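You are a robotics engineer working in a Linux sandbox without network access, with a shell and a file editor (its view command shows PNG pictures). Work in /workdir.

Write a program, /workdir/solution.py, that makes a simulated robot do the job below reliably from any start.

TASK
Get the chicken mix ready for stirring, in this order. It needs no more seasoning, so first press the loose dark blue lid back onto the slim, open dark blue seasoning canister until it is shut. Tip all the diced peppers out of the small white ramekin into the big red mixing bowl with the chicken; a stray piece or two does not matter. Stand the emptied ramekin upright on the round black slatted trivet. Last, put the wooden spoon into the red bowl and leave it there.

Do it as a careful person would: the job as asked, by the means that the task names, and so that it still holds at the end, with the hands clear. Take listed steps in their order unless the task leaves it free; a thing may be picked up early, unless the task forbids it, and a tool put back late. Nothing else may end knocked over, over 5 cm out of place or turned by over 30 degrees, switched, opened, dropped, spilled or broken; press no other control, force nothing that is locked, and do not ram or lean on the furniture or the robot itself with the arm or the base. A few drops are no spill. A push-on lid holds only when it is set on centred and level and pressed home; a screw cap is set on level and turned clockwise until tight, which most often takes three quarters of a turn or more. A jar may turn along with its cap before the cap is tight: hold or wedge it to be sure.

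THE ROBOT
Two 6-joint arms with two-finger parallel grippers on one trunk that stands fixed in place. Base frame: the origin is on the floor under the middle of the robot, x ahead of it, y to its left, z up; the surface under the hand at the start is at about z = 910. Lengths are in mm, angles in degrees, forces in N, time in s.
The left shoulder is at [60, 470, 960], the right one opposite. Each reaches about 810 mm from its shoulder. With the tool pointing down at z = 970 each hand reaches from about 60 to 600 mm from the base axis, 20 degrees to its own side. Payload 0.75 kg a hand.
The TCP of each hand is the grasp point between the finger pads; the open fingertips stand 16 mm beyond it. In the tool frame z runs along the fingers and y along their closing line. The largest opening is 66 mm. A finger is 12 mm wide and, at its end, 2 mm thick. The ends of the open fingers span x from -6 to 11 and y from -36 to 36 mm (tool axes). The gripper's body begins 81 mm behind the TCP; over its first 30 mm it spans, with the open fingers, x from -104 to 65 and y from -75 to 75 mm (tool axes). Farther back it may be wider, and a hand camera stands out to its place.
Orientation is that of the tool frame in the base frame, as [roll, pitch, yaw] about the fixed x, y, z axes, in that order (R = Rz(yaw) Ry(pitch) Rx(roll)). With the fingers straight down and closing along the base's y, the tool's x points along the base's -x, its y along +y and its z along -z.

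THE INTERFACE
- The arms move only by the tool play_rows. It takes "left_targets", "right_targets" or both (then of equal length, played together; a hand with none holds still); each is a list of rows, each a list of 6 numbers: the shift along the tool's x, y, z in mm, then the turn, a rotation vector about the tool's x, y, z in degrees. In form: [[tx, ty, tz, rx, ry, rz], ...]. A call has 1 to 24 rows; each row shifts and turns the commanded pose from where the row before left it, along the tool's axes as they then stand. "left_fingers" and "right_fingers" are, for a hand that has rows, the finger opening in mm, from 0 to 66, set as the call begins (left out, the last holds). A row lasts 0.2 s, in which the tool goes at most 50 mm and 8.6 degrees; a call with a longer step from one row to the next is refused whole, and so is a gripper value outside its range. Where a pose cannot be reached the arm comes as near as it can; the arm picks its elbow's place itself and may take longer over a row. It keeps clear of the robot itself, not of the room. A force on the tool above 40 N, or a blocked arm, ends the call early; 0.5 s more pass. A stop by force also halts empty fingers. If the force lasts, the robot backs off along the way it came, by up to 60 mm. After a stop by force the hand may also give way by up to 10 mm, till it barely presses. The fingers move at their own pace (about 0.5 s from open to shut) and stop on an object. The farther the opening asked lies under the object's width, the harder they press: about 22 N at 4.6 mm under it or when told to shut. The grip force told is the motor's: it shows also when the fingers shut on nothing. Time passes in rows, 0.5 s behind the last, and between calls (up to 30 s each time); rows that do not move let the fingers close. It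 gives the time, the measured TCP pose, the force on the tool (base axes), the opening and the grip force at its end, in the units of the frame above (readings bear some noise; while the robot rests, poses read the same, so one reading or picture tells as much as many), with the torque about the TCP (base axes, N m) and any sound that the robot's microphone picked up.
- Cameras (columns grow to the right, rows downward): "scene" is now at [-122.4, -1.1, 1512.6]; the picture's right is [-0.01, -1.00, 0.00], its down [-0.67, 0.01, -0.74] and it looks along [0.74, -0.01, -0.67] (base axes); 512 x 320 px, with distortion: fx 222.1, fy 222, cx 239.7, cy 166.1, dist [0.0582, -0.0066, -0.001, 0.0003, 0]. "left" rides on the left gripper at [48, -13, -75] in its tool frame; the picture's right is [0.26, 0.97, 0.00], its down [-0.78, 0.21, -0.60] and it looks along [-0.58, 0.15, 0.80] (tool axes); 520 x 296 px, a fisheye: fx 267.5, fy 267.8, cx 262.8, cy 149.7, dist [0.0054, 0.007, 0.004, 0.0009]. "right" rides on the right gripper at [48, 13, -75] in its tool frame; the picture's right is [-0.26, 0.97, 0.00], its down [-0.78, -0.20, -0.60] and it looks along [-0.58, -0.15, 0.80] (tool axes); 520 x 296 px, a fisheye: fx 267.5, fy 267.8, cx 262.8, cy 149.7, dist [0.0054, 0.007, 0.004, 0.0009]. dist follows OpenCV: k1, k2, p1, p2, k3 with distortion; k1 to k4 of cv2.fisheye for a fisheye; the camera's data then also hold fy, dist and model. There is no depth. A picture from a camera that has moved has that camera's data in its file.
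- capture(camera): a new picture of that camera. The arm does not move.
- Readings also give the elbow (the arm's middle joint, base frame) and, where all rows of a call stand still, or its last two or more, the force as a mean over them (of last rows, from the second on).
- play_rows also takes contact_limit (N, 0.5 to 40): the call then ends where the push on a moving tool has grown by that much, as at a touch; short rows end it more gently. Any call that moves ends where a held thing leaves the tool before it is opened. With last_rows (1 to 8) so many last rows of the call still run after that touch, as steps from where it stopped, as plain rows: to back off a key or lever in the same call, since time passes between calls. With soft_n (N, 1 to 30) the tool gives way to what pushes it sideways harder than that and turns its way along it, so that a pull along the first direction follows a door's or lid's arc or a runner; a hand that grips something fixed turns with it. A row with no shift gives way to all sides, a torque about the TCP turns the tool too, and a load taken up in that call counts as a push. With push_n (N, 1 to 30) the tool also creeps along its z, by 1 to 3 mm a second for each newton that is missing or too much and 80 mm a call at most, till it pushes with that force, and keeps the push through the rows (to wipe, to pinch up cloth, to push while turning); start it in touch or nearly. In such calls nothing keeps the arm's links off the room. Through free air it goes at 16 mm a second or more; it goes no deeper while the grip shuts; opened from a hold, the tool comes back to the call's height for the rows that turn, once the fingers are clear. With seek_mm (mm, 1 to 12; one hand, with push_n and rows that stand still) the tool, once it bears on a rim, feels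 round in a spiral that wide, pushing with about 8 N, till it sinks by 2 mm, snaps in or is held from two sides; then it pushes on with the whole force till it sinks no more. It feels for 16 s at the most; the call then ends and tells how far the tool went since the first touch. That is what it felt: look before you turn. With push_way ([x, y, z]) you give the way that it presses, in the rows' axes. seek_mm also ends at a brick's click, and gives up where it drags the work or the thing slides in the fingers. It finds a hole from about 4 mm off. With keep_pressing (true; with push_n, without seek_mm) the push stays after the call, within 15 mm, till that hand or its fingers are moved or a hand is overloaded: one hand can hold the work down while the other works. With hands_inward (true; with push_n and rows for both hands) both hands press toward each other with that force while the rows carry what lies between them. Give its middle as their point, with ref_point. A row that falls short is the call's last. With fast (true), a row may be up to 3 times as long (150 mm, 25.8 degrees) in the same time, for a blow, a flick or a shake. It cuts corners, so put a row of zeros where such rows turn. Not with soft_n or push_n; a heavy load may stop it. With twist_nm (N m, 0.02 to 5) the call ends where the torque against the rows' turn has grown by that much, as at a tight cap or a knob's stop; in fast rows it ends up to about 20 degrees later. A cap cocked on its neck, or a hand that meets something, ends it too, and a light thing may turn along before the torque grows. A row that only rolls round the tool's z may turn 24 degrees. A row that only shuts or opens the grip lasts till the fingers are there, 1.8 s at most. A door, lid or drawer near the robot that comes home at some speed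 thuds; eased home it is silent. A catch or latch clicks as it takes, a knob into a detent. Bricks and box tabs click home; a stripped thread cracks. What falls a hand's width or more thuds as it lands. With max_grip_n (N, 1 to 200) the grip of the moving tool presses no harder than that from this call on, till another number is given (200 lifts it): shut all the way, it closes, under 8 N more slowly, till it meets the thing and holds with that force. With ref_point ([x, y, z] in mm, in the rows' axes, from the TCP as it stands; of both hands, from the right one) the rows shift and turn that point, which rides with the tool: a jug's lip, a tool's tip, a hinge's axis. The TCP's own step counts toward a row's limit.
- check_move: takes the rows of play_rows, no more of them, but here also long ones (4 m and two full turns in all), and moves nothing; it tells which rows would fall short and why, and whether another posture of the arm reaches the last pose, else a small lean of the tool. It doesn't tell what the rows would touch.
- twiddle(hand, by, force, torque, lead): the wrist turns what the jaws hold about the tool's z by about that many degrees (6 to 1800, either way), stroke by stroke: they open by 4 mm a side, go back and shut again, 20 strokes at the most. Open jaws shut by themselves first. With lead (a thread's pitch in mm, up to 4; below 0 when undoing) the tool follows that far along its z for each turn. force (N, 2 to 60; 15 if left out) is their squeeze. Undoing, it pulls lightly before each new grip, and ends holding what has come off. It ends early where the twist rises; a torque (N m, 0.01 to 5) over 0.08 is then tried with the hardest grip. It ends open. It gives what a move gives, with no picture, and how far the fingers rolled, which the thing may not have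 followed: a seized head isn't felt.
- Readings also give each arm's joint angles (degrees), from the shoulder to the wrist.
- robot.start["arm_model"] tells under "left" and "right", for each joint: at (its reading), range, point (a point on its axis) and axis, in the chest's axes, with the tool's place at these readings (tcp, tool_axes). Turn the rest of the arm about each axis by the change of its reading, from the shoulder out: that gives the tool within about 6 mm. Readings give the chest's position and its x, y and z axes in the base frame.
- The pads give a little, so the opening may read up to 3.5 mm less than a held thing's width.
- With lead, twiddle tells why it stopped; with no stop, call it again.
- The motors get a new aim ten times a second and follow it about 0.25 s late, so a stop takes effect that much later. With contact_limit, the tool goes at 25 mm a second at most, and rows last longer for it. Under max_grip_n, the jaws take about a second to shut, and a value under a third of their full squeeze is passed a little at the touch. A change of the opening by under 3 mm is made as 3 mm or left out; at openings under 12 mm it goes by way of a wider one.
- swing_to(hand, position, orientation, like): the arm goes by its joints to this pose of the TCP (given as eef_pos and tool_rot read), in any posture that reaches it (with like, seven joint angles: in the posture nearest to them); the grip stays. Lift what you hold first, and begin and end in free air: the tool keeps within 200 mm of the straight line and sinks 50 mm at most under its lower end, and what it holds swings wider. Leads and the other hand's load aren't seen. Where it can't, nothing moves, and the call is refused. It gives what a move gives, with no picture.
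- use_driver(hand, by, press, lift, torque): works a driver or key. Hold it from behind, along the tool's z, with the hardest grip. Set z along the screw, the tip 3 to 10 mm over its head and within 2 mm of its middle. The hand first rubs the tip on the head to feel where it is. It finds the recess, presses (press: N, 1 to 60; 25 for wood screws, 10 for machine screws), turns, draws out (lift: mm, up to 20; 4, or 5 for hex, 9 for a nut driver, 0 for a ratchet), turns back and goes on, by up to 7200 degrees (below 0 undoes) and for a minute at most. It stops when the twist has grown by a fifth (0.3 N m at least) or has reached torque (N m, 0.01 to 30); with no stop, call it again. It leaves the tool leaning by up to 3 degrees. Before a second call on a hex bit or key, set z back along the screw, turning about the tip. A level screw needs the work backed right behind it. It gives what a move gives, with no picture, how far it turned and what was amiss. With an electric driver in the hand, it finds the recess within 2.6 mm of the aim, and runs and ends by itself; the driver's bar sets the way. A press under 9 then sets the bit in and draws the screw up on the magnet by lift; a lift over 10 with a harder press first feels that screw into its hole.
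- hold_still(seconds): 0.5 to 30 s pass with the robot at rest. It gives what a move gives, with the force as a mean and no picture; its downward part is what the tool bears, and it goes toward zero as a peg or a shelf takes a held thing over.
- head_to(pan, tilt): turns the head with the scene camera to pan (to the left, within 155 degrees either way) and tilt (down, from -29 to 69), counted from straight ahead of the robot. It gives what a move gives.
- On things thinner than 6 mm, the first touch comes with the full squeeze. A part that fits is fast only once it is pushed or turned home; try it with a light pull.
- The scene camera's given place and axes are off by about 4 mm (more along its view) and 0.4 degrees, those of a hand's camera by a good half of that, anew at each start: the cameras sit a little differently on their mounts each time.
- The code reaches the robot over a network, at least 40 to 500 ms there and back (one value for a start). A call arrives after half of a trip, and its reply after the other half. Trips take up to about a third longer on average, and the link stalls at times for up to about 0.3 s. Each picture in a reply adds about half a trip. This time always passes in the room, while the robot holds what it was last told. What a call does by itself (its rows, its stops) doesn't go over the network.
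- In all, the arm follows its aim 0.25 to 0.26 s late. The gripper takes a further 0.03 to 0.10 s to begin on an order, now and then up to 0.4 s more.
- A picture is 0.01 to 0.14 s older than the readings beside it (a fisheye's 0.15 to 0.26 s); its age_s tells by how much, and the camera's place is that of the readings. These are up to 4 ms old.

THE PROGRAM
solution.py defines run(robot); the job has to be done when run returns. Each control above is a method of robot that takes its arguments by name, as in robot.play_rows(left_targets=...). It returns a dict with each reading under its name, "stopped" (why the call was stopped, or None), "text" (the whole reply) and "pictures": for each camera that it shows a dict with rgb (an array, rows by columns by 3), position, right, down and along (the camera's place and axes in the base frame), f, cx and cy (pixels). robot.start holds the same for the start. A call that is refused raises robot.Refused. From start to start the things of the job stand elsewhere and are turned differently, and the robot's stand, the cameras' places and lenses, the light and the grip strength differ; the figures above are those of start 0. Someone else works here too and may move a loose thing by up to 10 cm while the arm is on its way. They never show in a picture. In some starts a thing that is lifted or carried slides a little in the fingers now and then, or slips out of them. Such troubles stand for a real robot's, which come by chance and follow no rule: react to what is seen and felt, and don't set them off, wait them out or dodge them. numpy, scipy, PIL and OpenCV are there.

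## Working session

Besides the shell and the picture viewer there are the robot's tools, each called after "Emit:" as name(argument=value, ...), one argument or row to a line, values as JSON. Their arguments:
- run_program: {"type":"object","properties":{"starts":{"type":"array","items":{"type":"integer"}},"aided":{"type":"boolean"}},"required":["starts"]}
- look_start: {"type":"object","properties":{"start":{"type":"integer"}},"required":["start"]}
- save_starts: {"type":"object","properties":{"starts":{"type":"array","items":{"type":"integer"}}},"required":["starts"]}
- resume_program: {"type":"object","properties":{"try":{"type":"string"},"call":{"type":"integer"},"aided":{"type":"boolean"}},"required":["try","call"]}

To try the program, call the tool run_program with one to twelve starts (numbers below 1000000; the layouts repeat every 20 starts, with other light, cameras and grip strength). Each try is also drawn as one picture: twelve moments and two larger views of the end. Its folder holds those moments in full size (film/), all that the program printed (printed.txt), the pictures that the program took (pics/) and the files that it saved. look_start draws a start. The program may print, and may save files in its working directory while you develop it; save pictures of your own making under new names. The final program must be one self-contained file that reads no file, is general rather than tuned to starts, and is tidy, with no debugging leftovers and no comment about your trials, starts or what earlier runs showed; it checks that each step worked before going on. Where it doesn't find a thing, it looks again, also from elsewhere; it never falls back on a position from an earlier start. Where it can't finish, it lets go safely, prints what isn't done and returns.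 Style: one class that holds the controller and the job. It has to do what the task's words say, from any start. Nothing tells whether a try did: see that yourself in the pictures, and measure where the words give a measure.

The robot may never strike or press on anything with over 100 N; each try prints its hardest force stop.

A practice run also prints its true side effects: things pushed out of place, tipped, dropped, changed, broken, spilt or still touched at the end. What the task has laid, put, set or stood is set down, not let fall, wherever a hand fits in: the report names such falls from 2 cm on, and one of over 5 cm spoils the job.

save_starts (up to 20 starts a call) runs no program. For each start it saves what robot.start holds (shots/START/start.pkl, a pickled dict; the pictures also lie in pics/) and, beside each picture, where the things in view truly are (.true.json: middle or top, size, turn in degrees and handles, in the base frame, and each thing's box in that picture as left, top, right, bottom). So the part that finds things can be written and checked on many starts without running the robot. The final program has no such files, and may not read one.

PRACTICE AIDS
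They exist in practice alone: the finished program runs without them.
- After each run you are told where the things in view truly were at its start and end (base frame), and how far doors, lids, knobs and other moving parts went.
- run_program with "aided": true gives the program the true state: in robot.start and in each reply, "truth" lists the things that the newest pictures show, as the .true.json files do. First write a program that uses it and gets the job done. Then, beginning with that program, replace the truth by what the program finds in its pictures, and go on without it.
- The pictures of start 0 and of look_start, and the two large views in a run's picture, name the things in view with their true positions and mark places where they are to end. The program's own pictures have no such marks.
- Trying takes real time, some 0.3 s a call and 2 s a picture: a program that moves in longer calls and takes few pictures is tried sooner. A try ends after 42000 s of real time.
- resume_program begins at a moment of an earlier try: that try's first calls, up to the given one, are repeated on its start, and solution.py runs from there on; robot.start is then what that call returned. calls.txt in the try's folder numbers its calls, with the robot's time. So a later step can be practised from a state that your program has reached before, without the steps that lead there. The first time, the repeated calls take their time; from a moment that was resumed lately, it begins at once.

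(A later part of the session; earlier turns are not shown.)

```bash
cd /workdir/dev; cat p2_see.py
```

```text
    # ---------------------------------------------------------------- pictures

    @staticmethod
    def axes_of(picture):
        return Rotation.from_matrix(np.array([picture[k] for k in ("right", "down", "along")]).T).as_matrix()

    @staticmethod
    def view_of(picture, pos, rot):
        """The picture with the worktop's grey made white, and its camera; 'free' marks what may be used."""
        rgb = picture["rgb"].astype(np.float32)
        light = rgb.mean(2)
        grey = np.ptp(rgb, axis=2) <= np.maximum(0.3 * light, 8)
        low, high = np.percentile(light[grey], [60, 92])
        white = np.median(rgb[grey & (light >= low) & (light <= high)], axis=0) + 1e-3
        return SimpleNamespace(
            rgb=rgb / white, pos=pos, rot=rot, focus=np.array([picture["f"], picture["fy"]]),
            centre=np.array([picture["cx"], picture["cy"]]), dist=picture["dist"],
            on_hand=picture["model"] == "fisheye", free=np.ones(light.shape, np.float32), shades={})

    def look(self, camera):
        picture = self.call("capture", camera=camera)["pictures"][camera]
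        if camera == "scene":
            return self.view_of(picture, np.array(picture["position"]), self.axes_of(picture))
        pos, rot = self.pose(camera)
        offset, axes = self.arm[camera].camera
        view = self.view_of(picture, pos + rot @ offset, rot @ axes)
        blade = [(9, -1, 17.5), (-2.5, -1, 17.5), (9, 3.5, 17.5), (-28, 5.5, -54), (20, 23, -36), (22, 3, -36), (-15, 26, -60)]
        knuckle = [(20, 4, -32), (20, 30, -32), (30, 5, -44), (30, 30, -44), (30, 5, -60), (30, 32, -60), (-28, 5.5, -60), (-20, 40, -70)]
        for side, corners in product((-1, 1), (blade, knuckle)):
            corners = (corners + self.now[camera + "_width"] / 2 * Y) * (1, side, 1)
            self.hide(view, pos + corners @ rot.T)
        return view

    def hide(self, view, corners):
        """Leaves out the part of a view that a convex body covers."""
        points = np.concatenate([(corners[:, None] * t + corners * (1 - t)).reshape(-1, 3) for t in (0.25, 0.5)])
        hull = cv2.convexHull(self.project(view, points).round().astype(np.int32))
        cv2.fillConvexPoly(view.free, hull, 0.0)
        cv2.polylines(view.free, [hull], True, 0.0, 4)

    @staticmethod
    def project(view, points):
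        x, y, z = np.moveaxis((points - view.pos) @ view.rot, -1, 0)
        if view.on_hand:
            r = np.hypot(x, y) + 1e-9
            angle = np.arctan2(r, z)
            gain = angle * np.polyval([*view.dist[::-1], 1.0], np.minimum(angle, 1.3) ** 2) / r
            x, y = x * gain, y * gain
        else:
            k1, k2, p1, p2, k3 = view.dist
            x, y = np.array([x, y]) / np.maximum(z, 1e-6)
            r2 = np.minimum(x * x + y * y, 3.0)
            gain = np.polyval([k3, k2, k1, 1.0], r2) + np.clip(2 * p1 * y + 2 * p2 * x, -0.1, 0.1)
            x, y = x * gain + p2 * r2, y * gain + p1 * r2
        return np.stack([x, y], -1) * view.focus + view.centre

    @staticmethod
    def sample(image, pixels, outside="nearest"):
        return map_coordinates(image, [pixels[..., 1], pixels[..., 0]], order=1, mode=outside)

    @staticmethod
    def shade(view, name):
        """How much each pixel is of a colour, from 0 to 1; 'darkness' and 'warmth' are for finding edges."""
        if not view.shades:
            r, g, b = np.moveaxis(cv2.GaussianBlur(view.rgb, (0, 0), 0.6), 2, 0)
            light = (r + g + b) / 3
            view.shades = {"darkness": -light, "warmth": r + g - 2 * b}
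            r, g, b = np.array([r, g, b]) / (light + 0.04)
            view.shades.update(
                red=ramp(r - g, 0.3, 0.7) * ramp(g - b, 0.3, 0.1),
                blue=ramp(b - r, 0.08, 0.22) * ramp(light, 0.95, 0.7),
                wood=ramp(r - b, 0.15, 0.36) * ramp(r - g, 0.0, 0.09) * ramp(g - b, 0.04, 0.14),
                green=ramp(g - np.maximum(r, b), 0.03, 0.2) * ramp(g - b, 0.2, 0.4),
                pepper=ramp(np.maximum(r, g) - b, 0.2, 0.5),
                pale=ramp(light, 0.6, 0.85) * ramp(np.ptp([r, g, b], axis=0), 0.2, 0.1),
                dark=ramp(light, 0.72, 0.5) * ramp(np.ptp([r, g, b], axis=0), 0.4, 0.25))
        return view.shades[name]

    def likeness(self, view, looks, places, yaws):
        """How well each of the places, turned by its yaw from the way to the camera, has the colours of a thing."""
        score = 1.0
        yaws = np.radians(heading_of((view.pos - places).T) + yaws)[:, None]
        cos, sin = np.cos(yaws), np.sin(yaws)
        for words, points in looks:
            x, y, z = points.T
            pixels = self.project(view, places[:, None] + np.stack([cos * x - sin * y, sin * x + cos * y, z + 0 * cos], -1))
            seen = self.sample(view.free, pixels, "constant")
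            shade = self.sample(self.shade(view, words.split()[-1]), pixels)
            hidden = np.maximum(0.4 * len(points) - seen.sum(1), 0.0)
            share = (shade * seen).sum(1) / (seen.sum(1) + hidden)
            if words.startswith("not"):
                share = 1 - share
            elif words.startswith("some"):
                share = np.minimum(0.2 + 3 * share + hidden / (0.4 * len(points)), 1.0)
            score = score * share
        return score

    def spot(self, view, name, near, reach):
        """The place within reach of 'near' that looks most like the thing, or None."""
        least, looks = LOOKS[name]
        steps = np.arange(-reach, reach + 1, 7.0)
        places = near + np.array([*product(steps, steps, (0,))])
        pixels = self.project(view, places + looks[0][1][0, 2] * Z)
        places = places[(np.abs(pixels - view.centre) < 1.2 * view.centre).all(1) & (places[:, 0] > 150)]
        if not len(places):
            return None
        places = places[np.argsort(-self.likeness(view, looks[:2], places, 0.0))[:200]]
        turns = np.arange(0, 360, 3.0) if name == "spoon" else np.zeros(1)
        places, yaws = np.repeat(places, len(turns), 0), np.tile(turns, len(places))
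        # A hand's camera is not quite where it is read, so for it the distance is searched as well.
        five = range(-2, 3)
        around = np.array([*product(five, five, five if view.on_hand else (0,), five if name == "spoon" else (0,))])
        for step in (3.0, 1.5, 0.75):
            best = self.likeness(view, looks, places, yaws).argmax()
            places = places[best] + step * (around[:, :3] * (1, 1, 0) + around[:, 2:3] * 0.015 * (places[best] - view.pos))
            yaws = yaws[best] + 0.4 * step * around[:, 3]
        scores = self.likeness(view, looks, places, yaws)
        top = scores >= 0.98 * scores.max()
        pos = places[top].mean(0)
        found = SimpleNamespace(pos=pos, rot=turn(Z, heading_of(view.pos - pos) + yaws[top].mean()), score=scores.max())
        return found if found.score > least else None

    def fit(self, view, outline, pos, rot, spread, reaches=(10, 5, 3, 2)):
        """Shifts and turns an outline onto the edges in a view.

        outline(eye) gives (shade, points, tangents) for each edge, across which that shade falls off.
        'spread' tells how far the pose may be off; 'reaches' are the pixels searched in each round."""
        x, spread = np.zeros(6), np.array(spread, float)

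        def place(x, points):
            return self.project(view, pos + x[:3] + points @ (turn(x[3:]) @ rot).T)

        for reach in reaches:
            steps = np.arange(-reach - 1, reach + 1.01, 0.25)
            parts = []
            for shade, points, tangents in outline((turn(x[3:]) @ rot).T @ (view.pos - pos - x[:3])):
                at = place(x, points)
                out = unit(place(x, points + 0.3 * tangents) - at) @ [[0, 1], [-1, 0]]
                lines = at[:, None] + out[:, None] * steps[:, None]
                fall = -4 * gaussian_filter1d(self.sample(self.shade(view, shade), lines), 2.0, order=1, mode="nearest")
                fall *= self.sample(view.free, lines, "constant") > 0.9
                best = (fall * np.exp(-0.5 * (steps / reach) ** 2)).argmax(1)
                for _ in range(3):
                    best = np.clip(best, 1, len(steps) - 2)
                    before, peak, after = (fall[np.arange(len(best)), best + k] for k in (-1, 0, 1))
                    shift = steps[best] + 0.25 * np.clip((after - before) / (2 * (2 * peak - before - after) + 1e-9), -1, 1)
                    best = best + (after > peak) - (before > peak)
                seen = self.sample(view.free, at, "constant") > 0.9
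                strong = seen & (peak > 0.015) & (before > 0) & (after > 0)
                parts.append((points, at + out * shift[:, None], out, strong * np.minimum(peak / 0.05, 1.0), seen))
            points, edges, normals, weights, seen = (np.concatenate(part) for part in zip(*parts))
            scale = 0.2 * reach
            for _ in range(6):
                at = place(x, points)
                miss = ((edges - at) * normals).sum(1)
                slopes = np.stack([((place(x + 0.01 * d, points) - at) * normals).sum(1) / 0.01 for d in np.eye(6)], 1)
                trust = weights / (1 + (miss / scale) ** 2) ** 2 / (1.5 * scale) ** 2
                x += np.linalg.solve(slopes.T @ (slopes * trust[:, None]) + np.diag(spread ** -2),
                                     slopes.T @ (trust * miss) - x / spread ** 2)
        hits = (np.abs(miss) < 0.8) & (weights > 0)
        return SimpleNamespace(pos=pos + x[:3], rot=turn(x[3:]) @ rot, match=hits.sum() / max(seen.sum(), 0.3 * len(seen)))

    @staticmethod
    def arc(shade, radius, height, degrees):
        return shade, circle(radius, height, degrees), circle(1.0, 0.0, degrees + 90)

    @staticmethod
    def line(shade, a, b, count, trim):
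        return shade, a + np.outer(np.linspace(trim, 1 - trim, count), b - a), np.tile(unit(b - a), (count, 1))

    def outline(self, name, eye):
        """The edges that a thing shows to an eye, about the middle of its rim (of the spoon: of its head)."""
        around = np.arange(-180, 180, 3.0)
        if name == "spoon":
            side = unit(np.cross(eye, X))
            neck, end = -50 * X, -248 * X
            oval = np.array([41.0, 24.5, 1.0])
            head = around[np.abs(around) < 160]
            return [("warmth", circle(1, 6, head) * oval, unit(circle(1, 0, head + 90) * oval)),
                    self.line("warmth", neck + 5.3 * side, end + 6.4 * side, 50, 0.01),
                    self.line("warmth", end - 6.4 * side, neck - 5.3 * side, 50, 0.01)]
        if name == "ramekin":
            return [self.arc("darkness", 44.2, 0.0, around)]
        radius = SIZE[name][0]
        facing = np.degrees(np.arccos(min(radius / np.hypot(eye[0], eye[1]), 1.0)))
        near = heading_of(eye) + around[np.abs(around) < facing - 10]
        far = heading_of(eye) + around[np.abs(around) >= facing]
        if name == "lid":
            return [self.arc("darkness", radius, -7.0, near), self.arc("darkness", radius, -1.3, far)]
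        return [self.arc("warmth", radius, -4.3, near[::2]), self.arc("warmth", radius - 0.2, 0.0, far),
                self.arc("darkness", radius - 1.8, -0.5, around)]

    def find_camera(self, hand, picture):
        """Where a hand's camera really sits on the tool, from the fingers in its picture."""
        pos, rot = self.reading(hand)
        view = self.view_of(picture, rot.T @ (picture["position"] - pos), rot.T @ self.axes_of(picture))
        finger = [(14.72, 15.56, -15), (8.18, 2.52, 16.74), (8.18, 0, 16.74), (-1.38, -0.06, 16.59), (-18.08, 4.5, -30)]
        edges = []
        for side in (-1, 1):
            corners = (finger + self.now[hand + "_width"] / 2 * Y) * (1, side, 1)
            for a, b, count, trim in ((0, 1, 16, 0.1), (2, 3, 8, 0.2), (3, 4, 16, 0.08)):
                edges.append(self.line("darkness", *corners[[a, b][::side]], count, trim))
        tool = self.fit(view, lambda eye: edges, np.zeros(3), np.eye(3), [2.5, 2.5, 3, 0.2, 0.2, 0.2], (16, 10, 5, 3, 2))
        return tool.rot.T @ (view.pos - tool.pos), tool.rot.T @ view.rot
```

```bash
cd /workdir/dev; cat p3_job.py; cat p9_run.py
```

```text
    # ---------------------------------------------------------------- finding things

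    def survey(self, *names):
        """Finds things with the head's camera, turning the head and clearing the hands away if need be."""
        missing = list(names)
        for head in (None, (0, 45), (-30, 50), (30, 50), (0, 62), (0, 40)):
            if head:
                for hand in self.arm:
                    if not self.arm[hand].load:
                        self.park(hand)
                self.call("head_to", pan=head[0], tilt=head[1])
            view = self.look("scene")
            for name in tuple(missing):
                found = self.spot(view, name, self.at[name] * (1, 1, 0) + WORKTOP * Z, 150) if name in self.at else None
                found = found or self.spot(view, name, np.array([300.0, 0.0, WORKTOP]), 700)
                if found:
                    self.note(name, found)
                    missing.remove(name)
            if not missing:
                return
        raise RuntimeError("can't see the " + " or the ".join(missing))

    def has_moved(self, name):
        """Whether the head's camera, looking past the arm, shows a big thing away from its last place."""
        found = self.spot(self.look("scene"), name, self.at[name], 130)
        if found and np.linalg.norm(found.pos - self.at[name]) > 22:
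            self.note(name, found)
            return True
        return False

    def note(self, name, found):
        self.at[name] = found.pos
        if name == "spoon":
            self.spoon_axes = found.rot

    def best_fit(self, view, name, starts, spread):
        """The fit of a thing's outline that matches best, from these poses."""
        best = None
        for start, reaches in product(starts, ((10, 5, 3, 2), (20, 12, 6, 3, 2))):
            found = self.fit(view, lambda eye: self.outline(name, eye), *start, spread, reaches)
            best = found if not best or found.match > best.match else best
            if best.match > 0.9:
                break
        return best

    def sight(self, hand, name, search=0.0, view=None, least=0.6):
        """Measures a thing with a hand's camera, searching that far about its last place; gives how far it was off.

        The things stand level, so a lean in the picture is the tool's own skew, and is corrected."""
        view = view or self.look(hand)
        rim = (10.0 if name == "spoon" else SIZE[name][1]) * Z
        starts = [(self.at[name] + rim, self.spoon_axes if name == "spoon" else np.eye(3))]
        seen = search and self.spot(view, name, self.at[name], search)
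        if seen:
            starts += [(view.pos + far * (seen.pos + rim - view.pos), seen.rot) for far in (1.0, 1.15, 0.87)]
        tilt = 3.0 if search else 1.5
        found = self.best_fit(view, name, starts, [10, 10, 10, tilt, tilt, 5.0 if name == "spoon" else 0.01])
        if found.match < least:
            raise RuntimeError("the %s can't be made out" % name)
        pos, rot = self.pose(hand)
        level = turn(np.degrees(np.cross(found.rot[:, 2], Z))) if name != "spoon" else np.eye(3)
        self.arm[hand].skew = self.arm[hand].skew @ rot.T @ level @ rot
        found.pos = pos + level @ (found.pos - pos) - rim
        off = np.linalg.norm(found.pos - self.at[name])
        self.note(name, found)
        return off

    # ---------------------------------------------------------------- holding things

    def hand_for(self, name):
        return "left" if self.at[name][1] > 0 else "right"

    def take_up(self, hand, name, opening, rim, axes=np.eye(3)):
        """Notes how a thing sits in the hand that has just shut on it, and the opening that will free it."""
        pos, rot = self.pose(hand)
        self.arm[hand].load = SimpleNamespace(name=name, opening=opening, pos=rot.T @ (rim - pos), rot=rot.T @ axes, taken_at=(pos, rot))
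        if not self.holds(hand):
            raise RuntimeError("the fingers have missed the %s" % name)

    def holds(self, hand):
        return bool(self.arm[hand].load) and self.now[hand + "_width"] > 1.0 and self.now[hand + "_finger_force"] > 3.0

    def check_load(self, hand, spread=3.0):
        """Looks how the held thing sits in the fingers now."""
        load, view = self.arm[hand].load, self.look(hand)
        if not self.holds(hand):
            raise RuntimeError("the %s has slipped" % load.name)
        pos, rot = self.pose(hand)
        found = self.best_fit(view, load.name, [(pos + rot @ load.pos, rot @ load.rot)], [spread] * 5 + [spread if load.name == "spoon" else 0.01])
        if found.match > 0.5:
            load.pos, load.rot = rot.T @ (found.pos - pos), rot.T @ found.rot
        return view

    def let_go(self, hand):
        """Opens the fingers and draws them away from the thing."""
        load, self.arm[hand].load = self.arm[hand].load, None
        self.grip(hand, load.opening)
        if self.now[hand + "_finger_force"] > 2.0:
            # The gripper leaves out very small changes, so the opening is asked for again from farther in.
            self.grip(hand, self.now[hand + "_width"] - 3.5)
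            self.grip(hand, load.opening)
        pos, rot = self.pose(hand)
        if load.name == "lid":
            ahead = unit(rot[:, 2] * (1, 1, 0))
            self.move(hand, (pos + 5 * ahead, rot), (pos + 8 * ahead + 14 * Z, rot), step=3)
        else:
            self.move(hand, (pos + 40 * Z, rot), step=8)

    def put_back(self, hand):
        """Sets what the hand still holds down where it came from."""
        load = self.arm[hand].load
        if self.holds(hand):
            pos, rot = load.taken_at
            if np.linalg.norm((self.pose(hand)[0] - pos)[:2]) > 15:
                self.rise(hand, 1090.0, step=15)
                self.move(hand, self.above(hand, pos, rot, 1090.0), step=20)
            self.move(hand, (pos + 12 * Z, rot), step=15)
            self.move(hand, (pos + Z, rot), step=3)
        self.let_go(hand)

    # ---------------------------------------------------------------- the lid
    # The lid is wider than the jaws open. They take it by a chord, leaning so that their edges reach towards its middle.

    @staticmethod
    def lid_pose(centre, heading, ahead, up, aside=0.0):
        """The pose that has the fingertips so far ahead of, above and beside a point."""
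        rot = leaning(heading, 41.0)
        return centre + turn(Z, heading) @ (ahead, aside, up) - rot @ HEEL, rot

    def lid_heading(self, hand, centre, stations):
        options = []
        for offset in range(-100, 101, 10):
            heading = self.bearing(hand, centre) + offset
            poses = [self.lid_pose(centre, heading, *station) for station in stations]
            options.append((0.2 * abs(offset + 20), heading, poses))
        return self.choose(hand, options)

    def put_lid_on(self):
        self.survey("canister", "lid", "bowl")
        hand = self.hand_for("lid")
        self.gauge_canister(hand)
        self.take_lid(hand)
        self.set_lid(hand)

    def gauge_canister(self, hand):
        """The held lid will hide the canister, so it is measured first, from where the hand will set the lid on.

        It is also measured from the side; that view stays open and will tell whether it has been moved."""
        side = (-30, 38, 110 if hand == "right" else -110)

        def at(*station):
            return self.lid_pose(self.at["canister"] + 110 * Z, heading, *station)

        heading, q = self.lid_heading(hand, self.at["canister"] + 110 * Z, [(-70, 45), (15, 0), side])
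        self.travel(hand, *at(-70, 45), q, fingers=66)
        self.sight(hand, "canister", 130)
        self.move(hand, at(-10, 22))
        self.sight(hand, "canister", 60)
        self.settle(hand, *at(5, 12), 1.5, 1)
        self.sight(hand, "canister")
        gauge = self.gauge = SimpleNamespace(heading=heading, skew=self.arm[hand].skew, place=self.at["canister"], side_pose=at(*side))
        self.move(hand, at(0, 25), gauge.side_pose)
        if self.sight(hand, "canister", 40) > 25:
            raise RuntimeError("the canister has been moved")
        gauge.from_side, self.at["canister"] = self.at["canister"], gauge.place

    def take_lid(self, hand):
        def at(*station):
            return self.lid_pose(self.at["lid"], heading, *station)

        heading, q = self.lid_heading(hand, self.at["lid"], [(-50, 55), (30, 0), (7, 0)])
        self.travel(hand, *at(-50, 55), q, fingers=66)
        self.sight(hand, "lid", 130)
        for _ in range(3):
            self.move(hand, at(0, 22))
            self.sight(hand, "lid", 60)
            self.settle(hand, *at(8, 13), 1.5, 1)
            self.sight(hand, "lid")
            self.move(hand, at(30, 11), at(30, 3), step=10)
            self.settle(hand, *at(26, 0), 1.2, 1, step=3)
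            self.move(hand, at(12, -2.5), step=3)
            self.grip(hand, 62.5)
            pos, rot = self.pose(hand)
            if self.now[hand + "_width"] > 64.3 and self.now[hand + "_finger_force"] > 5:
                return self.take_up(hand, "lid", 66, pos + rot @ HEEL - 16.5 * flat(heading) + 7 * Z)
            self.grip(hand, 66)
            self.move(hand, (pos + 6 * flat(heading), rot), (pos + 8 * flat(heading) + 14 * Z, rot), step=4)
        raise RuntimeError("the lid won't go deep enough into the fingers")

    def set_lid(self, hand):
        arm, gauge = self.arm[hand], self.gauge
        arm.skew = gauge.skew
        self.rise(hand, gauge.side_pose[0][2], step=15)
        self.move(hand, gauge.side_pose, step=20, swing=4)
        view = self.check_load(hand)
        pos, rot = self.pose(hand)
        self.hide(view, pos + (arm.load.pos + np.vstack([rings(0, 36), rings(-7, 36)]) @ arm.load.rot.T) @ rot.T)
        self.at["canister"] = gauge.from_side
        if self.sight(hand, "canister", 130, view, 0.5) > 14:
            raise RuntimeError("the canister has been moved")
        self.at["canister"], arm.skew, rot = gauge.place, gauge.skew, leaning(gauge.heading, 41.0)

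        def lid_at(up):
            return self.at["canister"] + (117 + up) * Z - rot @ arm.load.pos, rot

        self.move(hand, lid_at(22), lid_at(10), step=15)
        self.check_load(hand)
        for up, within, tries in ((4, 0.5, 4), (1, 0.6, 2), (-2, 1.0, 0)):
            self.settle(hand, *lid_at(up), within, tries, step=2)
        self.check_load(hand)
        self.let_go(hand)
        self.at["lid"] = self.at["canister"] + 106.5 * Z

    def press_lid(self):
        hand = self.hand_for("lid")
        heading = self.bearing(hand, self.at["lid"])

        def tips_at(lean, back, up):
            rot = leaning(heading, lean)
            return self.at["lid"] + (7 + up) * Z - back * flat(heading) - rot @ TIP, rot

        lean, q = self.choose(hand, [(lean, lean, [tips_at(lean, 10, 22), tips_at(lean, 0, 0)]) for lean in range(15, 45, 5)])
        self.travel(hand, *tips_at(lean, 10, 22), q, fingers=66)
        self.sight(hand, "lid", 130, least=0.35)
        self.settle(hand, *tips_at(lean, 0, 10), 1.2, 2, fingers=0, rest=2)
        self.move(hand, tips_at(lean, 0, -1), step=3)
        try:
            for force in (10, 18, 24, 28):
                self.press(hand, *tips_at(lean, 0, -1), *np.linspace(force - 8, force, 6))
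                if "snap" in self.now["text"]:
                    break
        except RuntimeError as stop:
            print("pressing ended early:", stop)
        snapped = "snap" in self.now["text"]
        self.move(hand, tips_at(lean, 0, 22), step=5)
        if not snapped:
            raise RuntimeError("the lid has not snapped home")

    # ---------------------------------------------------------------- the ramekin
    # It is pinched by its wall, with the hand's camera looking into it, and is tipped by rolling the hand over.

    @staticmethod
    def pinch(foot, heading, side, up=0.0):
        """The pose that pinches the wall of a ramekin standing at 'foot', which then is on that side (left: 1) of the fingers."""
        rot = leaning(heading, 45.0, 180.0)
        return foot + turn(Z, heading) @ (9.0, -46.0 * side, 58.0 - 19.0 + up) - rot @ TIP, rot

    def pouring(self, hand, start, side, rim, axes):
        """The ways to tip a ramekin, whose rim and axes are given in the tool's, over the bowl, from the pose 'start'."""
        bowl, shape = self.at["bowl"], rim + np.vstack([rings(0, 49), rings(-58, 45)]) @ axes.T
        bearing = self.bearing(hand, bowl)
        for short, offset in product((0, 20, 40), range(-90, 91, 15)):
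            poses = []
            for part in np.linspace(0, 1, 7):
                rot = leaning(bearing + offset, 45 + 52 * part ** 1.5, 180 * (1 - side * part))
                height = WORKTOP + 112 - min((BODY @ rot.T)[:, 2].min() - 21, (shape @ rot.T)[:, 2].min() - 30 * (1 - 2 * part))
                poses.append(((bowl - short * flat(bearing) - rot @ rim) * (1, 1, 0) + height * Z, rot))
            yield 0.5 * short + 0.1 * abs(offset), poses, [self.above(hand, *start, poses[0][0][2]), *poses]

    def standing(self, hand, start, rim, axes):
        """The ways to stand a held ramekin on the trivet, from the pose 'start'."""
        level = turn(np.degrees(np.cross(start[1] @ axes[:, 2], Z))) @ start[1]
        for yaw in range(-120, 121, 15):
            rot = turn(Z, yaw) @ level
            pos = self.at["trivet"] + (18 + 58) * Z - rot @ rim
            outward = abs((pos - TOOL_LENGTH * rot[:, 2])[1]) - abs(self.arm[hand].shoulder[1])
            yield 0.1 * abs(yaw) + 0.3 * max(outward, 0), (pos, rot), [(pos * (1, 1, 0) + start[0][2] * Z, rot), (pos, rot)]

    def take_ramekin(self):
        self.clear_hands()
        self.survey("ramekin", "bowl", "trivet")
        hand = self.hand_for("ramekin")
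        foot, options = self.at["ramekin"], []
        for offset, side in product(range(-100, 101, 10), (1, -1)):
            heading = self.bearing(hand, foot) + offset
            options.append((0.1 * abs(offset), (heading, side), [self.pinch(foot, heading, side, up) for up in (70, 0)]))
        for (heading, side), q in self.ways(hand, options):
            pos, rot = self.pinch(foot, heading, side)
            held = rot.T @ (foot + 58 * Z - pos), rot.T
            if any(self.ways(hand, self.pouring(hand, (pos, rot), side, *held), q)):
                break
        else:
            raise RuntimeError("no grip on the ramekin would let it be tipped")
        self.travel(hand, *self.pinch(foot, heading, side, 70), q, fingers=18)
        self.sight(hand, "ramekin", 130)
        self.settle(hand, *self.pinch(self.at["ramekin"], heading, side, 33), 1.5, 1)
        self.sight(hand, "ramekin", 40)
        self.settle(hand, *self.pinch(self.at["ramekin"], heading, side, 25), 1.0, 2)
        self.move(hand, self.pinch(self.at["ramekin"], heading, side), step=5)
        self.grip(hand, 0)
        self.take_up(hand, "ramekin", 18, self.at["ramekin"] + 58 * Z)
        self.side = side
        self.move(hand, self.pinch(self.at["ramekin"], heading, side, 20), step=5)
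        self.check_load(hand, 5.0)

    def peppers_left(self, hand):
        """The share of the ramekin's inside that still has the colour of peppers."""
        view, load = self.check_load(hand), self.arm[hand].load
        pos, rot = self.pose(hand)
        inside = np.vstack([circle(radius, 0.0, np.arange(0, 360, 100 / radius)) for radius in np.arange(1, 43, 1.7)])
        pixels = self.project(view, pos + (load.pos + inside @ load.rot.T) @ rot.T)
        seen = self.sample(view.free, pixels, "constant") > 0.9
        return (self.sample(self.shade(view, "pepper"), pixels)[seen] > 0.6).mean()

    def tip_peppers(self):
        self.take_ramekin()
        hand = self.hand_for("ramekin")
        load = self.arm[hand].load
        self.rise(hand, 1100.0, step=15)
        self.survey("bowl")
        for _ in range(3):
            poses, _ = self.choose(hand, self.pouring(hand, self.pose(hand), self.side, load.pos, load.rot), self.joints(hand))
            self.move(hand, self.above(hand, *self.pose(hand), poses[0][0][2]), poses[0], step=20, swing=4)
            if not self.has_moved("bowl"):
                break
        self.check_load(hand)
        self.move(hand, *poses[1:], step=12, swing=3.5)
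        for _ in range(4):
            if self.peppers_left(hand) < 0.02:
                break
            self.move(hand, *[poses[-2], poses[-1]] * 2, swing=7)
        left = self.peppers_left(hand)
        self.move(hand, *poses[-2::-1], step=20)
        if left > 0.05:
            raise RuntimeError("peppers are still in the ramekin")

    def stand_ramekin(self):
        hand = self.hand_for("ramekin")
        if not self.arm[hand].load:
            self.take_ramekin()
            self.rise(hand, 1100.0, step=15)
        load = self.arm[hand].load
        self.check_load(hand)
        self.survey("trivet")
        for _ in range(3):
            (pos, rot), _ = self.choose(hand, self.standing(hand, self.pose(hand), load.pos, load.rot), self.joints(hand))
            self.move(hand, self.above(hand, pos, rot, self.pose(hand)[0][2]), step=25)
            if not self.has_moved("trivet"):
                break
        self.move(hand, (pos + 25 * Z, rot), step=20)
        self.check_load(hand)
        rot = turn(np.degrees(np.cross(rot @ load.rot[:, 2], Z))) @ rot
        self.lower(hand, self.at["trivet"] + (18 + 58) * Z - rot @ load.pos, rot, 12.0)
        self.at["ramekin"] = self.pose(hand)[0] + rot @ load.pos - 58 * Z
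        self.let_go(hand)
        if self.sight(hand, "ramekin") > 20:
            raise RuntimeError("the ramekin doesn't stand where it was set")

    # ---------------------------------------------------------------- the spoon

    def spoon_grip(self, along, flip, lean, roll, up=0.0):
        """The pose that holds the handle so far from the head, leaning along the handle and rolled about it."""
        axes = turn(Z, heading_of(self.spoon_axes[:, 0]))
        rot = axes @ turn(X, roll) @ leaning(0.0, lean, flip)
        return self.at["spoon"] + axes @ (-along, 0, 10) + (9.0 - TIP[2]) * rot[:, 2] - TIP[0] * rot[:, 0] + up * Z, rot

    def laying(self, hand, start, head, axes):
        """The ways to lay a held spoon with its head on the food and its handle on the bowl's rim."""
        for yaw, roll, past in product(range(0, 360, 15), range(-45, 46, 15), (20, 0)):
            spoon = turn(Z, yaw) @ turn(Y, 20.0) @ turn(X, roll)
            rot = spoon @ axes.T
            pos = self.at["bowl"] + (112 + 6) * Z - 133 * flat(yaw) + (142 + past) * spoon[:, 0] - rot @ head
            cost = 0.4 * abs(roll) - 0.4 * past + 0.03 * np.linalg.norm(turn_between(start[1], rot))
            yield cost, (pos, rot), [self.above(hand, *start, 1080.0), self.above(hand, pos, rot, 1080.0), (pos, rot)]

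    def take_spoon(self, hand):
        options = [(0.2 * (grip[0] - 88) + 0.2 * abs(grip[2]) + 0.8 * abs(grip[3]), grip, [self.spoon_grip(*grip, up) for up in (60, 0)])
                   for grip in product((88, 125), (0, 180), range(-30, 46, 15), range(-24, 25, 8))]
        for grip, q in self.ways(hand, options):
            pos, rot = self.spoon_grip(*grip)
            if any(self.ways(hand, self.laying(hand, (pos, rot), rot.T @ (self.at["spoon"] + 10 * Z - pos), rot.T @ self.spoon_axes), q)):
                break
        else:
            raise RuntimeError("no grip on the spoon would get it to the bowl")
        self.travel(hand, *self.above(hand, *self.spoon_grip(*grip), 1030.0), q, fingers=28)
        self.sight(hand, "spoon", 130)
        self.settle(hand, *self.spoon_grip(*grip, 30), 1.5, 1)
        self.sight(hand, "spoon", 30)
        self.lower(hand, *self.spoon_grip(*grip, 3), 5.0)
        self.grip(hand, 0)
        self.take_up(hand, "spoon", 28, self.at["spoon"] + 10 * Z, self.spoon_axes)
        self.move(hand, self.spoon_grip(*grip, 30), step=6)
        self.check_load(hand)

    def lay_spoon(self):
        self.clear_hands()
        self.survey("spoon", "bowl", "canister")
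        hand = self.hand_for("spoon")
        self.take_spoon(hand)
        load = self.arm[hand].load
        self.rise(hand, 1080.0, step=20)
        self.check_load(hand)
        self.has_moved("bowl")
        for _ in range(3):
            (pos, rot), _ = self.choose(hand, self.laying(hand, self.pose(hand), load.pos, load.rot), self.joints(hand))
            self.move(hand, self.above(hand, pos, rot, 1090.0), step=25)
            if not self.has_moved("bowl"):
                break
        self.check_load(hand)
        self.lower(hand, pos, rot, 14.0)
        self.let_go(hand)

    # ---------------------------------------------------------------- the job

    def clear_hands(self):
        """Sets down whatever is still held and takes both hands back to where they started."""
        for hand, arm in self.arm.items():
            for _ in range(3):
                try:
                    if arm.load:
                        self.put_back(hand)
                    self.park(hand)
                    break
                except RuntimeError as trouble:
                    print("while clearing the %s hand: %s" % (hand, trouble))

    def attempt(self, words, step):
        """Tries a step up to four times, and tells whether it worked."""
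        for _ in range(4):
            try:
                step()
                return True
            except RuntimeError as trouble:
                print("could not %s: %s" % (words, trouble))
                self.clear_hands()
        return False

    def run(self):
        steps = [("set the lid on the canister", self.put_lid_on), ("press the lid shut", self.press_lid),
                 ("tip the peppers into the bowl", self.tip_peppers), ("stand the ramekin on the trivet", self.stand_ramekin),
                 ("put the spoon into the bowl", self.lay_spoon)]
        while steps and self.attempt(*steps[0]):
            steps.pop(0)
        self.clear_hands()
        print("not done: " + "; ".join(words for words, _ in steps) if steps else "done")
def run(robot):
    Cook(robot).run()
```

```bash
cd /workdir/dev; cat dbg.py; cat e1.py; cat off.py; cat mk.sh last.sh; cat t_plan.py; ls /workdir /workdir/*/ | head -80
```

```text
import pickle, builtins, os, traceback
np.set_printoptions(precision=1, suppress=True, linewidth=220)
_print = builtins.print
def log(*a):
    with open('log.txt', 'a') as f: _print(*a, file=f)
def print(*a): _print(*a); log('PRINT', *a)
def rv(R): return Rotation.from_matrix(R).as_rotvec(degrees=True)
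TN = {'lid': 'canister lid', 'canister': 'seasoning canister', 'ramekin': 'ramekin', 'bowl': 'mixing bowl', 'trivet': 'trivet', 'spoon': 'wooden spoon'}
class Dbg(Cook):
    n = 0; calls = 0; long = 90; quiet = True
    def __init__(s, robot):
        s.truth = {}; s.views = []; s.fits = []; s.tnote(robot.start)
        super().__init__(robot); s.fits = []
    def tnote(s, r):
        for t in r.get('truth') or []:
            if isinstance(t, dict) and 'name' in t: s.truth[t['name']] = t
    def T(s, n):
        t = s.truth.get(TN[n])
        if not t: return np.full(3, np.nan)
        c = np.array(t['centre'], float)
        if n == 'spoon': return c + 108.5 * flat(t['yaw']) - 12 * Z
        return c - SIZE[n][1] / 2 * Z
    def tt(s, n):
        t = s.truth.get(TN[n]); return '%s %s tilt %s yaw %s' % (n, t['centre'], t['tilt'], t['yaw']) if t else ''
    def call(s, name, **a):
        r = super().call(name, **a); s.tnote(r); s.calls += 1
        if r['stopped']: log('   STOP', s.calls, name, r['stopped'][:s.long])
        extra = [l for l in r['text'].split('\n') if not l.startswith(('t:', 'left', 'right', 'chest', 'head ', 'taken', 'truth', 'stop'))]
        if extra: log('   TEXT', s.calls, extra)
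        return r
    def view_of(s, picture, pos, rot):
        v = Cook.view_of(picture, pos, rot); v.raw = picture['rgb']; return v
    def look(s, c):
        v = super().look(c); s.views.append((c, v, {k: x for k, x in s.now.items() if k not in ('pictures', 'text', 'truth')}, {h: (a.skew, a.load and dict(vars(a.load))) for h, a in s.arm.items()}, dict(s.truth), dict(s.at))); s.fits = []; return v
    def fit(s, view, outline, *a, **k):
        f = super().fit(view, outline, *a, **k)
        pts = np.vstack([p for _, p, _ in outline(f.rot.T @ (view.pos - f.pos))])
        s.fits.append((f.match, s.project(view, f.pos + pts @ f.rot.T), f.pos.copy(), f.rot)); return f
    def spot(s, view, name, near, reach):
        f = super().spot(view, name, near, reach); s.score = f.score if f else 0; s.last = f.pos if f else np.full(3, np.nan); return f
    def show(s, tag):
        v = s.views[-1][1]; im = cv2.resize(v.raw[:, :, ::-1], None, fx=2, fy=2, interpolation=cv2.INTER_CUBIC)
        if s.fits:
            for a in max(s.fits, key=lambda f: f[0])[1]:
                if np.abs(a).max() < 2000: cv2.circle(im, tuple(int(round(k * 2 + .5)) for k in a), 1, (0, 255, 0), -1)
        cv2.imwrite('d%02d_%s.jpg' % (len(s.views) - 1, tag), im)
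    def st(s, h, tag=''):
        p, R = s.pose(h)
        log('%-12s c%d t=%.0f' % (tag, s.calls, s.now['t']), 'pos', p, 'lead', s.arm[h].aim[0] - p, 'F', np.array(s.now[h + '_ft_force']), 'w', s.now[h + '_width'], 'g', s.now[h + '_finger_force'], 'q', s.joints(h).round().astype(int))
    def survey(s, *names):
        super().survey(*names); log('survey c%d' % s.calls, *['%s %s %s' % (n, s.at[n][:2], (s.at[n] - s.T(n))[:2]) for n in names])
    def sight(s, hand, name, search=0., view=None, *a, **k):
        s.score = 0; s.fits = []
        try:
            off = super().sight(hand, name, search, view, *a, **k); return off
        finally:
            s.show(name); log(' sight v%d' % (len(s.views) - 1), name, s.at[name], 'err', s.at[name] - s.T(name), 'skew', rv(s.arm[hand].skew), 'score %.2f' % s.score, 'match', '%.2f/%d' % (max([0] + [f[0] for f in s.fits]), len(s.fits)))
    def check_load(s, hand, *a, **k):
        l = s.arm[hand].load
        try: return super().check_load(hand, *a, **k)
        finally:
            s.show('held'); p, R = s.pose(hand)
            log(' load v%d' % (len(s.views) - 1), l.name, l.pos, 'tilt', (R @ l.rot)[:2, 2] * 57.3, 'at', p + R @ l.pos, 'w', s.now[hand + '_width'], 'g', s.now[hand + '_finger_force'], 'match', '%.2f/%d' % (max([0] + [f[0] for f in s.fits]), len(s.fits)), '| true', s.tt(l.name), s.T('canister') if l.name == 'lid' else '')
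    def choose(s, hand, *a, **k):
        c, q = super().choose(hand, *a, **k); log(' choose', c if np.isscalar(c) else '', q.round()); return c, q
    def lower(s, hand, pos, rot, *a):
        c = s.calls; super().lower(hand, pos, rot, *a); log(' lower', s.calls - c, 'calls, end', s.pose(hand)[0] - pos)
    def peppers_left(s, hand):
        x = super().peppers_left(hand); log(' peppers %.3f' % x); return x
    def has_moved(s, n):
        a = s.at[n]; r = super().has_moved(n); log(' moved', n, r, s.last - a, 'score %.2f' % s.score); return r
    def travel(s, hand, *a, **k):
        super().travel(hand, *a, **k); s.st(hand, ' travel')
    def settle(s, hand, pos, rot, *a, **k):
        c = s.calls; s.first = None; super().settle(hand, pos, rot, *a, **k); s.quiet or log('   settle', s.calls - c, 'first', s.first - pos, 'end', s.pose(hand)[0] - pos)
    def move(s, hand, *p, **k):
        r = super().move(hand, *p, **k); s.first = s.pose(hand)[0]
        if np.linalg.norm(s.first - p[-1][0]) > 4 and not r: log('   move miss', s.first - p[-1][0])
        return r
    def grip(s, hand, o):
        super().grip(hand, o); s.st(hand, ' grip %.0f' % o)
    def press(s, hand, pos, rot, *f):
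        super().press(hand, pos, rot, *f); s.st(hand, ' press %d' % f[-1])
    def save(s):
        for c, v, *_ in s.views: v.rgb = None; v.shades = {}; v.free = v.free.astype(np.uint8)
        pickle.dump((s.robot.start, s.views), open('views.pkl', 'wb'))
def run(robot):
    j = EXP(robot)
    try: j.run()
    except Exception: log(traceback.format_exc()[-700:])
    log('END t=%.0f calls %d' % (j.now['t'], j.calls), *[j.tt(n) for n in TN]); j.save()
EXP = Dbg
class E(Dbg):
    lean = 41.
    def lid_pose(s, centre, heading, ahead, up, aside=0.0):
        rot = leaning(heading, s.lean)
        return centre + turn(Z, heading) @ (ahead, aside, up) - rot @ HEEL, rot
    def rel(s, h, hd):
        v = s.look(h); pos, rot = s.pose(h); heel = pos + rot @ HEEL
        f = max((s.fit(v, lambda e: s.outline('lid', e), heel - k * flat(hd) + 7 * Z, np.eye(3), [8, 8, 3, 2, 2, .01], (10, 5, 3, 2)) for k in (16, 21)), key=lambda f: f.match)
        t = s.truth['canister lid']
        return '%s w%.1f g%.0f t%d' % (turn(Z, -hd) @ (f.pos - heel), s.now[h + '_width'], s.now[h + '_finger_force'], t['tilt'])
    def sight(s, *a, **k): return Cook.sight(s, *a, **k)
    def grip(s, *a): Cook.grip(s, *a)
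    def save(s): pass
    def run(s):
        s.survey('lid', 'canister', 'bowl'); h = 'right'; home = None
        for s.lean, fing, force in VARS:
            if home is None:
                hd, q = s.lid_heading(h, s.at['lid'], [(-20, 35), (30, 0), (7, 0)])
                s.travel(h, *s.lid_pose(s.at['lid'], hd, -40, 55), q, fingers=66); s.sight(h, 'lid', 130); home = s.at['lid'].copy()
            s.move(h, s.lid_pose(s.at['lid'], hd, 0, 24)); s.sight(h, 'lid', 60)
            s.settle(h, *s.lid_pose(s.at['lid'], hd, 8, 13), 1.5, 1); s.sight(h, 'lid'); home[2] = s.at['lid'][2]
            at = lambda *k: s.lid_pose(s.at['lid'], hd, *k)
            out = []
            try:
                s.move(h, at(32, 11), at(32, 3), step=10); s.settle(h, *at(28, 0), 1.2, 1, step=3); s.move(h, at(14, -2), step=3)
                out.append(s.rel(h, hd)); pos, rot = s.pose(h)
                s.play(h, [], fingers=fing, rest=6, max_grip_n=force); out.append(s.rel(h, hd))
                pos, rot = s.pose(h); p = pos + (home - s.at['lid']) + 4 * flat(hd)
                s.move(h, (pos + 8 * Z, rot), step=4)
                s.move(h, *[(p + (14 + d / 4) * Z + d * flat(hd + 60), turn(Z, d / 5) @ rot) for d in (15, -25) * 8 + (0,)], step=40)
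                out.append(s.rel(h, hd))
                s.move(h, (p + 1.5 * Z, rot), step=4); s.at['lid'] = home.copy(); res = 'OK  '
            except RuntimeError as e: res = 'LOST ' + str(e)[11:18]
            try:
                s.play(h, [], fingers=66, rest=4, max_grip_n=200)
                s.arm[h].load = SimpleNamespace(name='lid', opening=66); s.let_go(h)
            except RuntimeError: pass
            if s.now[h + '_width'] < 65.6: s.grip(h, 60); s.grip(h, 66)
            log('RES', res, s.lean, round(hd), fing, force, ' | '.join(out))
    def press(s, *a): Cook.press(s, *a)
VARS = [(48, 62.5, 200)] * 5
EXP = E
# offline helpers: load a run's views with the current code
import pickle, sys, types, numpy as np
src = ''.join(open('/workdir/dev/' + f).read() for f in ('p0_head.py', 'p1_arm.py', 'p2_see.py', 'p3_job.py'))
exec(src)
np.set_printoptions(precision=1, suppress=True, linewidth=220)
def rv(R): return Rotation.from_matrix(R).as_rotvec(degrees=True)
def load(run):
    start, views = pickle.load(open('/workdir/runs/%s/views.pkl' % run, 'rb'))
    c = Cook(types.SimpleNamespace(start=start))
    out = []
    for cam, v, now, arms, truth, at in views:
        pic = dict(rgb=v.raw, f=v.focus[0], fy=v.focus[1], cx=v.centre[0], cy=v.centre[1], dist=v.dist, model='fisheye' if v.on_hand else 'x')
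        w = Cook.view_of(pic, v.pos, v.rot); w.free = v.free.astype(np.float32); w.raw = v.raw
        out.append(types.SimpleNamespace(cam=cam, view=w, now=now, arms=arms, truth=truth, at=at))
    return c, out
def enter(c, s):
    c.now.update(s.now); c.at = dict(s.at)
    for h, (sk, l) in s.arms.items():
        c.arm[h].skew = sk; c.arm[h].load = l and types.SimpleNamespace(**l)
#!/bin/sh
# mk.sh [dbg [experiment]] : builds ../solution.py
cd /workdir/dev
if [ -z "$1" ]; then cat p0_head.py p1_arm.py p2_see.py p3_job.py p9_run.py > ../solution.py
else cat p0_head.py p1_arm.py p2_see.py p3_job.py dbg.py $2 > ../solution.py; fi
python3 -m py_compile ../solution.py && rm -rf ../__pycache__
#!/bin/sh
# last.sh [pattern] : logs of the newest run_program call
cd /workdir; n=$(ls -dt runs/* | head -1 | sed 's/_start.*//')
for r in $(ls -d ${n}_start* | sort -V); do echo "== $r"; grep -E "${1:-.}" $r/log.txt | cut -c1-${2:-230}; done
exec(open('off.py').read())
import time
c,V=load('021_start5')
base=dict(canister=(400,-280),lid=(340,-380),ramekin=(360,190),bowl=(400,-50),trivet=(340,360),spoon=(537,-453))
for d in ((0,0),(0,100),(0,-50),(100,100),(50,0),(50,-50)):
    c.at={k:np.array([v[0]+d[0],v[1]+d[1],910.]) for k,v in base.items()}; c.spoon_axes=turn(Z,-89)
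    t=time.time(); hand='left'; foot=c.at['ramekin']; options=[]; c.arm[hand].load=None
    for offset, side in product(range(-100, 101, 10), (1, -1)):
        heading = c.bearing(hand, foot) + offset
        options.append((0.1 * abs(offset), (heading, side), [c.pinch(foot, heading, side, up) for up in (70, 0)]))
    for (heading, side), q in c.ways(hand, options):
        pos, rot = c.pinch(foot, heading, side); held = rot.T @ (foot + 58 * Z - pos), rot.T
        w=next(c.ways(hand, c.pouring(hand, (pos, rot), side, *held), q),None)
        if w: break
    else: print(d,'no pour',time.time()-t); continue
    poses=w[0]; qq=q
    print(d,'off',round(heading-c.bearing(hand,foot)),side,q.round(),'%.1fs'%(time.time()-t))
    for p,r in between([(pos,rot),poses[0]],100,20): qq=c.inverse(hand,p,r,qq)
    q0=qq
    for p,r in poses:
        qq=c.inverse(hand,p,r,qq); u=r@held[1][:,2]; rim=p+r@held[0]; low=rim+44*unit(-Z+u[2]*u+1e-6)
        if d==(0,0) or p is poses[-1][0]: print('    ',p.round(),'tilt %.0f'%np.degrees(np.arccos(min(u[2],1))),'lip',(low-c.at['bowl']).round(),qq.round(),'span %.0f'%np.linalg.norm(c.wrist(hand,p,r)))
    c.arm[hand].load=types.SimpleNamespace(name='ramekin')
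    w=next(c.ways(hand,c.standing(hand,poses[0],*held),q0),None); print('    stand',w and (w[0][0].round(),round(heading_of(w[0][1][:,2]))))
    t=time.time(); hand='right'
    options = [(0.2 * (grip[0] - 88) + 0.2 * abs(grip[2]) + 0.8 * abs(grip[3]), grip, [c.spoon_grip(*grip, up) for up in (60, 0)])
                   for grip in product((88, 125), (0, 180), range(-30, 46, 15), range(-24, 25, 8))]
    for grip, q in c.ways(hand, options):
        pos, rot = c.spoon_grip(*grip); ax=rot.T @ c.spoon_axes
        w=next(c.ways(hand, c.laying(hand, (pos, rot), rot.T @ (c.at["spoon"] + 10 * Z - pos), ax), q),None)
        if w: sp=w[0][1]@ax; print('    spoon',grip,q.round(),'lay',w[0][0].round(),'yaw %.0f roll %.0f'%(heading_of(sp[:,0]),np.degrees(np.arcsin(sp[2,1]/.94))),'%.1fs'%(time.time()-t)); break
    else: print('    no spoon',time.time()-t)
/workdir:
dev
pics
runs
shots
solution.py
start0

/workdir/dev/:
core.py
dbg.py
e1.py
e2.py
e3.py
e4.py
geo.py
kin.py
last.sh
m.png
mk.sh
mont.py
off.py
old
p0_head.py
p1_arm.py
p2_see.py
p3_job.py
p9_run.py
plot.py
t_can.py
t_k.py
t_lag.py
t_plan.py
t_s5.py
t_spot.py

/workdir/pics/:

/workdir/runs/:
002_start0
003_start4
004_start0
004_start6
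005_start1
005_start14
005_start9
006_start0
006_start6
007_start0
007_start3
007_start6
008_start0
009_start0
010_start0
010_start6
011_start0
014_start0
014_start15
015_start15
016_start0
016_start15
016_start3
016_start6
017_start0
017_start15
018_start0
018_start3
018_start9
019_start0
019_start12
019_start3
019_start9
020_start0
021_start0
021_start16
021_start17
021_start2
021_start5
022_start0
022_start16
```

```bash
cd /workdir; ls -la dev/old; ls runs | tr '\n' ' '; grep -il "edge" dev/old/* dev/*.py; head -c 1500 shots/0/pics/000_scene.true.json 2>/dev/null; ls shots/0 shots/0/pics
```

```text
total 14316
drwxr-xr-x 2 agent agent    4096 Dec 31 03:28 .
drwxr-xr-x 3 agent agent    4096 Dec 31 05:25 ..
-rw-r--r-- 1 agent agent    1451 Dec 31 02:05 base.py
-rw-r--r-- 1 agent agent    1940 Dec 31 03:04 common.py
-rw-r--r-- 1 agent agent   14563 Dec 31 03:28 core.py
-rw-r--r-- 1 agent agent    2162 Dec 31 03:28 dbg.py
-rw-r--r-- 1 agent agent    2255 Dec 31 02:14 e1.py
-rw-r--r-- 1 agent agent    1463 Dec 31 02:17 e2.py
-rw-r--r-- 1 agent agent    4683 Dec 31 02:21 e3.py
-rw-r--r-- 1 agent agent    1046 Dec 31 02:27 e4.py
-rw-r--r-- 1 agent agent    1886 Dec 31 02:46 e5.py
-rw-r--r-- 1 agent agent    2388 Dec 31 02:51 e6.py
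-rw-r--r-- 1 agent agent    2866 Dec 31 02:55 e7.py
-rw-r--r-- 1 agent agent    2683 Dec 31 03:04 e8.py
-rw-r--r-- 1 agent agent     453 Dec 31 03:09 k1.py
-rw-r--r-- 1 agent agent    1187 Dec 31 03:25 k2.py
-rw-r--r-- 1 agent agent     934 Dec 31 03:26 k3.py
-rw-r--r-- 1 agent agent 2747015 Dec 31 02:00 m0.png
-rw-r--r-- 1 agent agent 2819394 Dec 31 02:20 m1.png
-rw-r--r-- 1 agent agent 3018519 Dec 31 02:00 m2.png
-rw-r--r-- 1 agent agent 2961795 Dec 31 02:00 m3.png
-rw-r--r-- 1 agent agent 2966422 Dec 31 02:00 m4.png
-rw-r--r-- 1 agent agent     874 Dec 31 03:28 off.py
-rw-r--r-- 1 agent agent     359 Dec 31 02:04 t1.py
-rw-r--r-- 1 agent agent     589 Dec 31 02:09 t2.py
-rw-r--r-- 1 agent agent    1372 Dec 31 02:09 t3.py
-rw-r--r-- 1 agent agent     757 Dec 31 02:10 t4.py
-rw-r--r-- 1 agent agent    3218 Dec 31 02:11 t5.py
-rw-r--r-- 1 agent agent     335 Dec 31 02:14 t6.py
-rw-r--r-- 1 agent agent     186 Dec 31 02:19 t7.py
-rw-r--r-- 1 agent agent    3175 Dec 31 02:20 t8.py
-rw-r--r-- 1 agent agent     352 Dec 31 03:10 v1.py
-rw-r--r-- 1 agent agent     574 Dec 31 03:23 v2.py
-rw-r--r-- 1 agent agent    1718 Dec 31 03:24 v3.py
002_start0 003_start4 004_start0 004_start6 005_start1 005_start14 005_start9 006_start0 006_start6 007_start0 007_start3 007_start6 008_start0 009_start0 010_start0 010_start6 011_start0 014_start0 014_start15 015_start15 016_start0 016_start15 016_start3 016_start6 017_start0 017_start15 018_start0 018_start3 018_start9 019_start0 019_start12 019_start3 019_start9 020_start0 021_start0 021_start16 021_start17 021_start2 021_start5 022_start0 022_start16 022_start2 023_start0 024_start0 025_start0 025_start1 026_start0 026_start1 027_start0 027_start1 028_start0 029_start0 030_start1 030_start16 030_start2 030_start3 030_start4 030_start5 030_start6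 030_start7 031_start0 031_start1 dev/old/core.py
dev/old/t8.py
dev/core.py
dev/p2_see.py
dev/p3_job.py
{"time_s": 0.0, "things": [{"name": "seasoning canister", "centre": [400.0, -280.0, 965.0], "size": [65.0, 65.0, 110.0], "yaw": -90.0, "tilt": 0, "foot_top_z": [910.0, 1020.0], "box": [309, 165, 338, 202]}, {"name": "ramekin", "centre": [360.0, 190.0, 939.0], "size": [98.0, 96.0, 58.0], "yaw": -90.0, "tilt": 0, "foot_top_z": [910.0, 968.0], "box": [164, 182, 196, 215]}, {"name": "mixing bowl", "centre": [400.0, -50.0, 966.0], "size": [275.0, 275.0, 112.0], "yaw": -90.0, "tilt": 0, "foot_top_z": [910.0, 1022.0], "box": [211, 147, 298, 212]}, {"name": "trivet", "centre": [340.0, 360.0, 919.0], "size": [180.0, 180.0, 18.0], "yaw": -90.0, "tilt": 0, "foot_top_z": [910.0, 928.0], "box": [95, 186, 157, 233]}, {"name": "wooden spoon", "centre": [537.0, -345.0, 922.0], "size": [299.0, 48.0, 16.0], "yaw": -89.0, "tilt": 0, "foot_top_z": [914.0, 930.0], "handles": [[536.0, -286.0, 920.0]], "box": [295, 160, 366, 170]}, {"name": "canister lid", "centre": [340.0, -380.0, 914.0], "size": [70.0, 70.0, 7.0], "yaw": -90.0, "tilt": 0, "foot_top_z": [910.0, 917.0], "box": [343, 199, 367, 217]}, {"name": "spoon rest", "centre": [537.0, -335.0, 917.0], "size": [330.0, 95.0, 14.0], "yaw": -89.0, "tilt": 0, "foot_top_z": [910.0, 924.0], "box": [289, 158, 372, 177]}, {"name": "top worktop unit drawer", "centre": [458.0, 370.0, 780.0], "handles": [[212.0, 370.0, 797.0]], "moves": "slides", "axis": [-1.0, 0.0, 0.0], "now": 0.0, "shut_open": [0.0, 475.0], "box": [50, 248, 200, 270]}]}shots/0:
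pics
start.pkl

shots/0/pics:
000_left.json
000_left.png
000_left.true.json
000_right.json
000_right.png
000_right.true.json
000_scene.json
000_scene.png
000_scene.true.json
```

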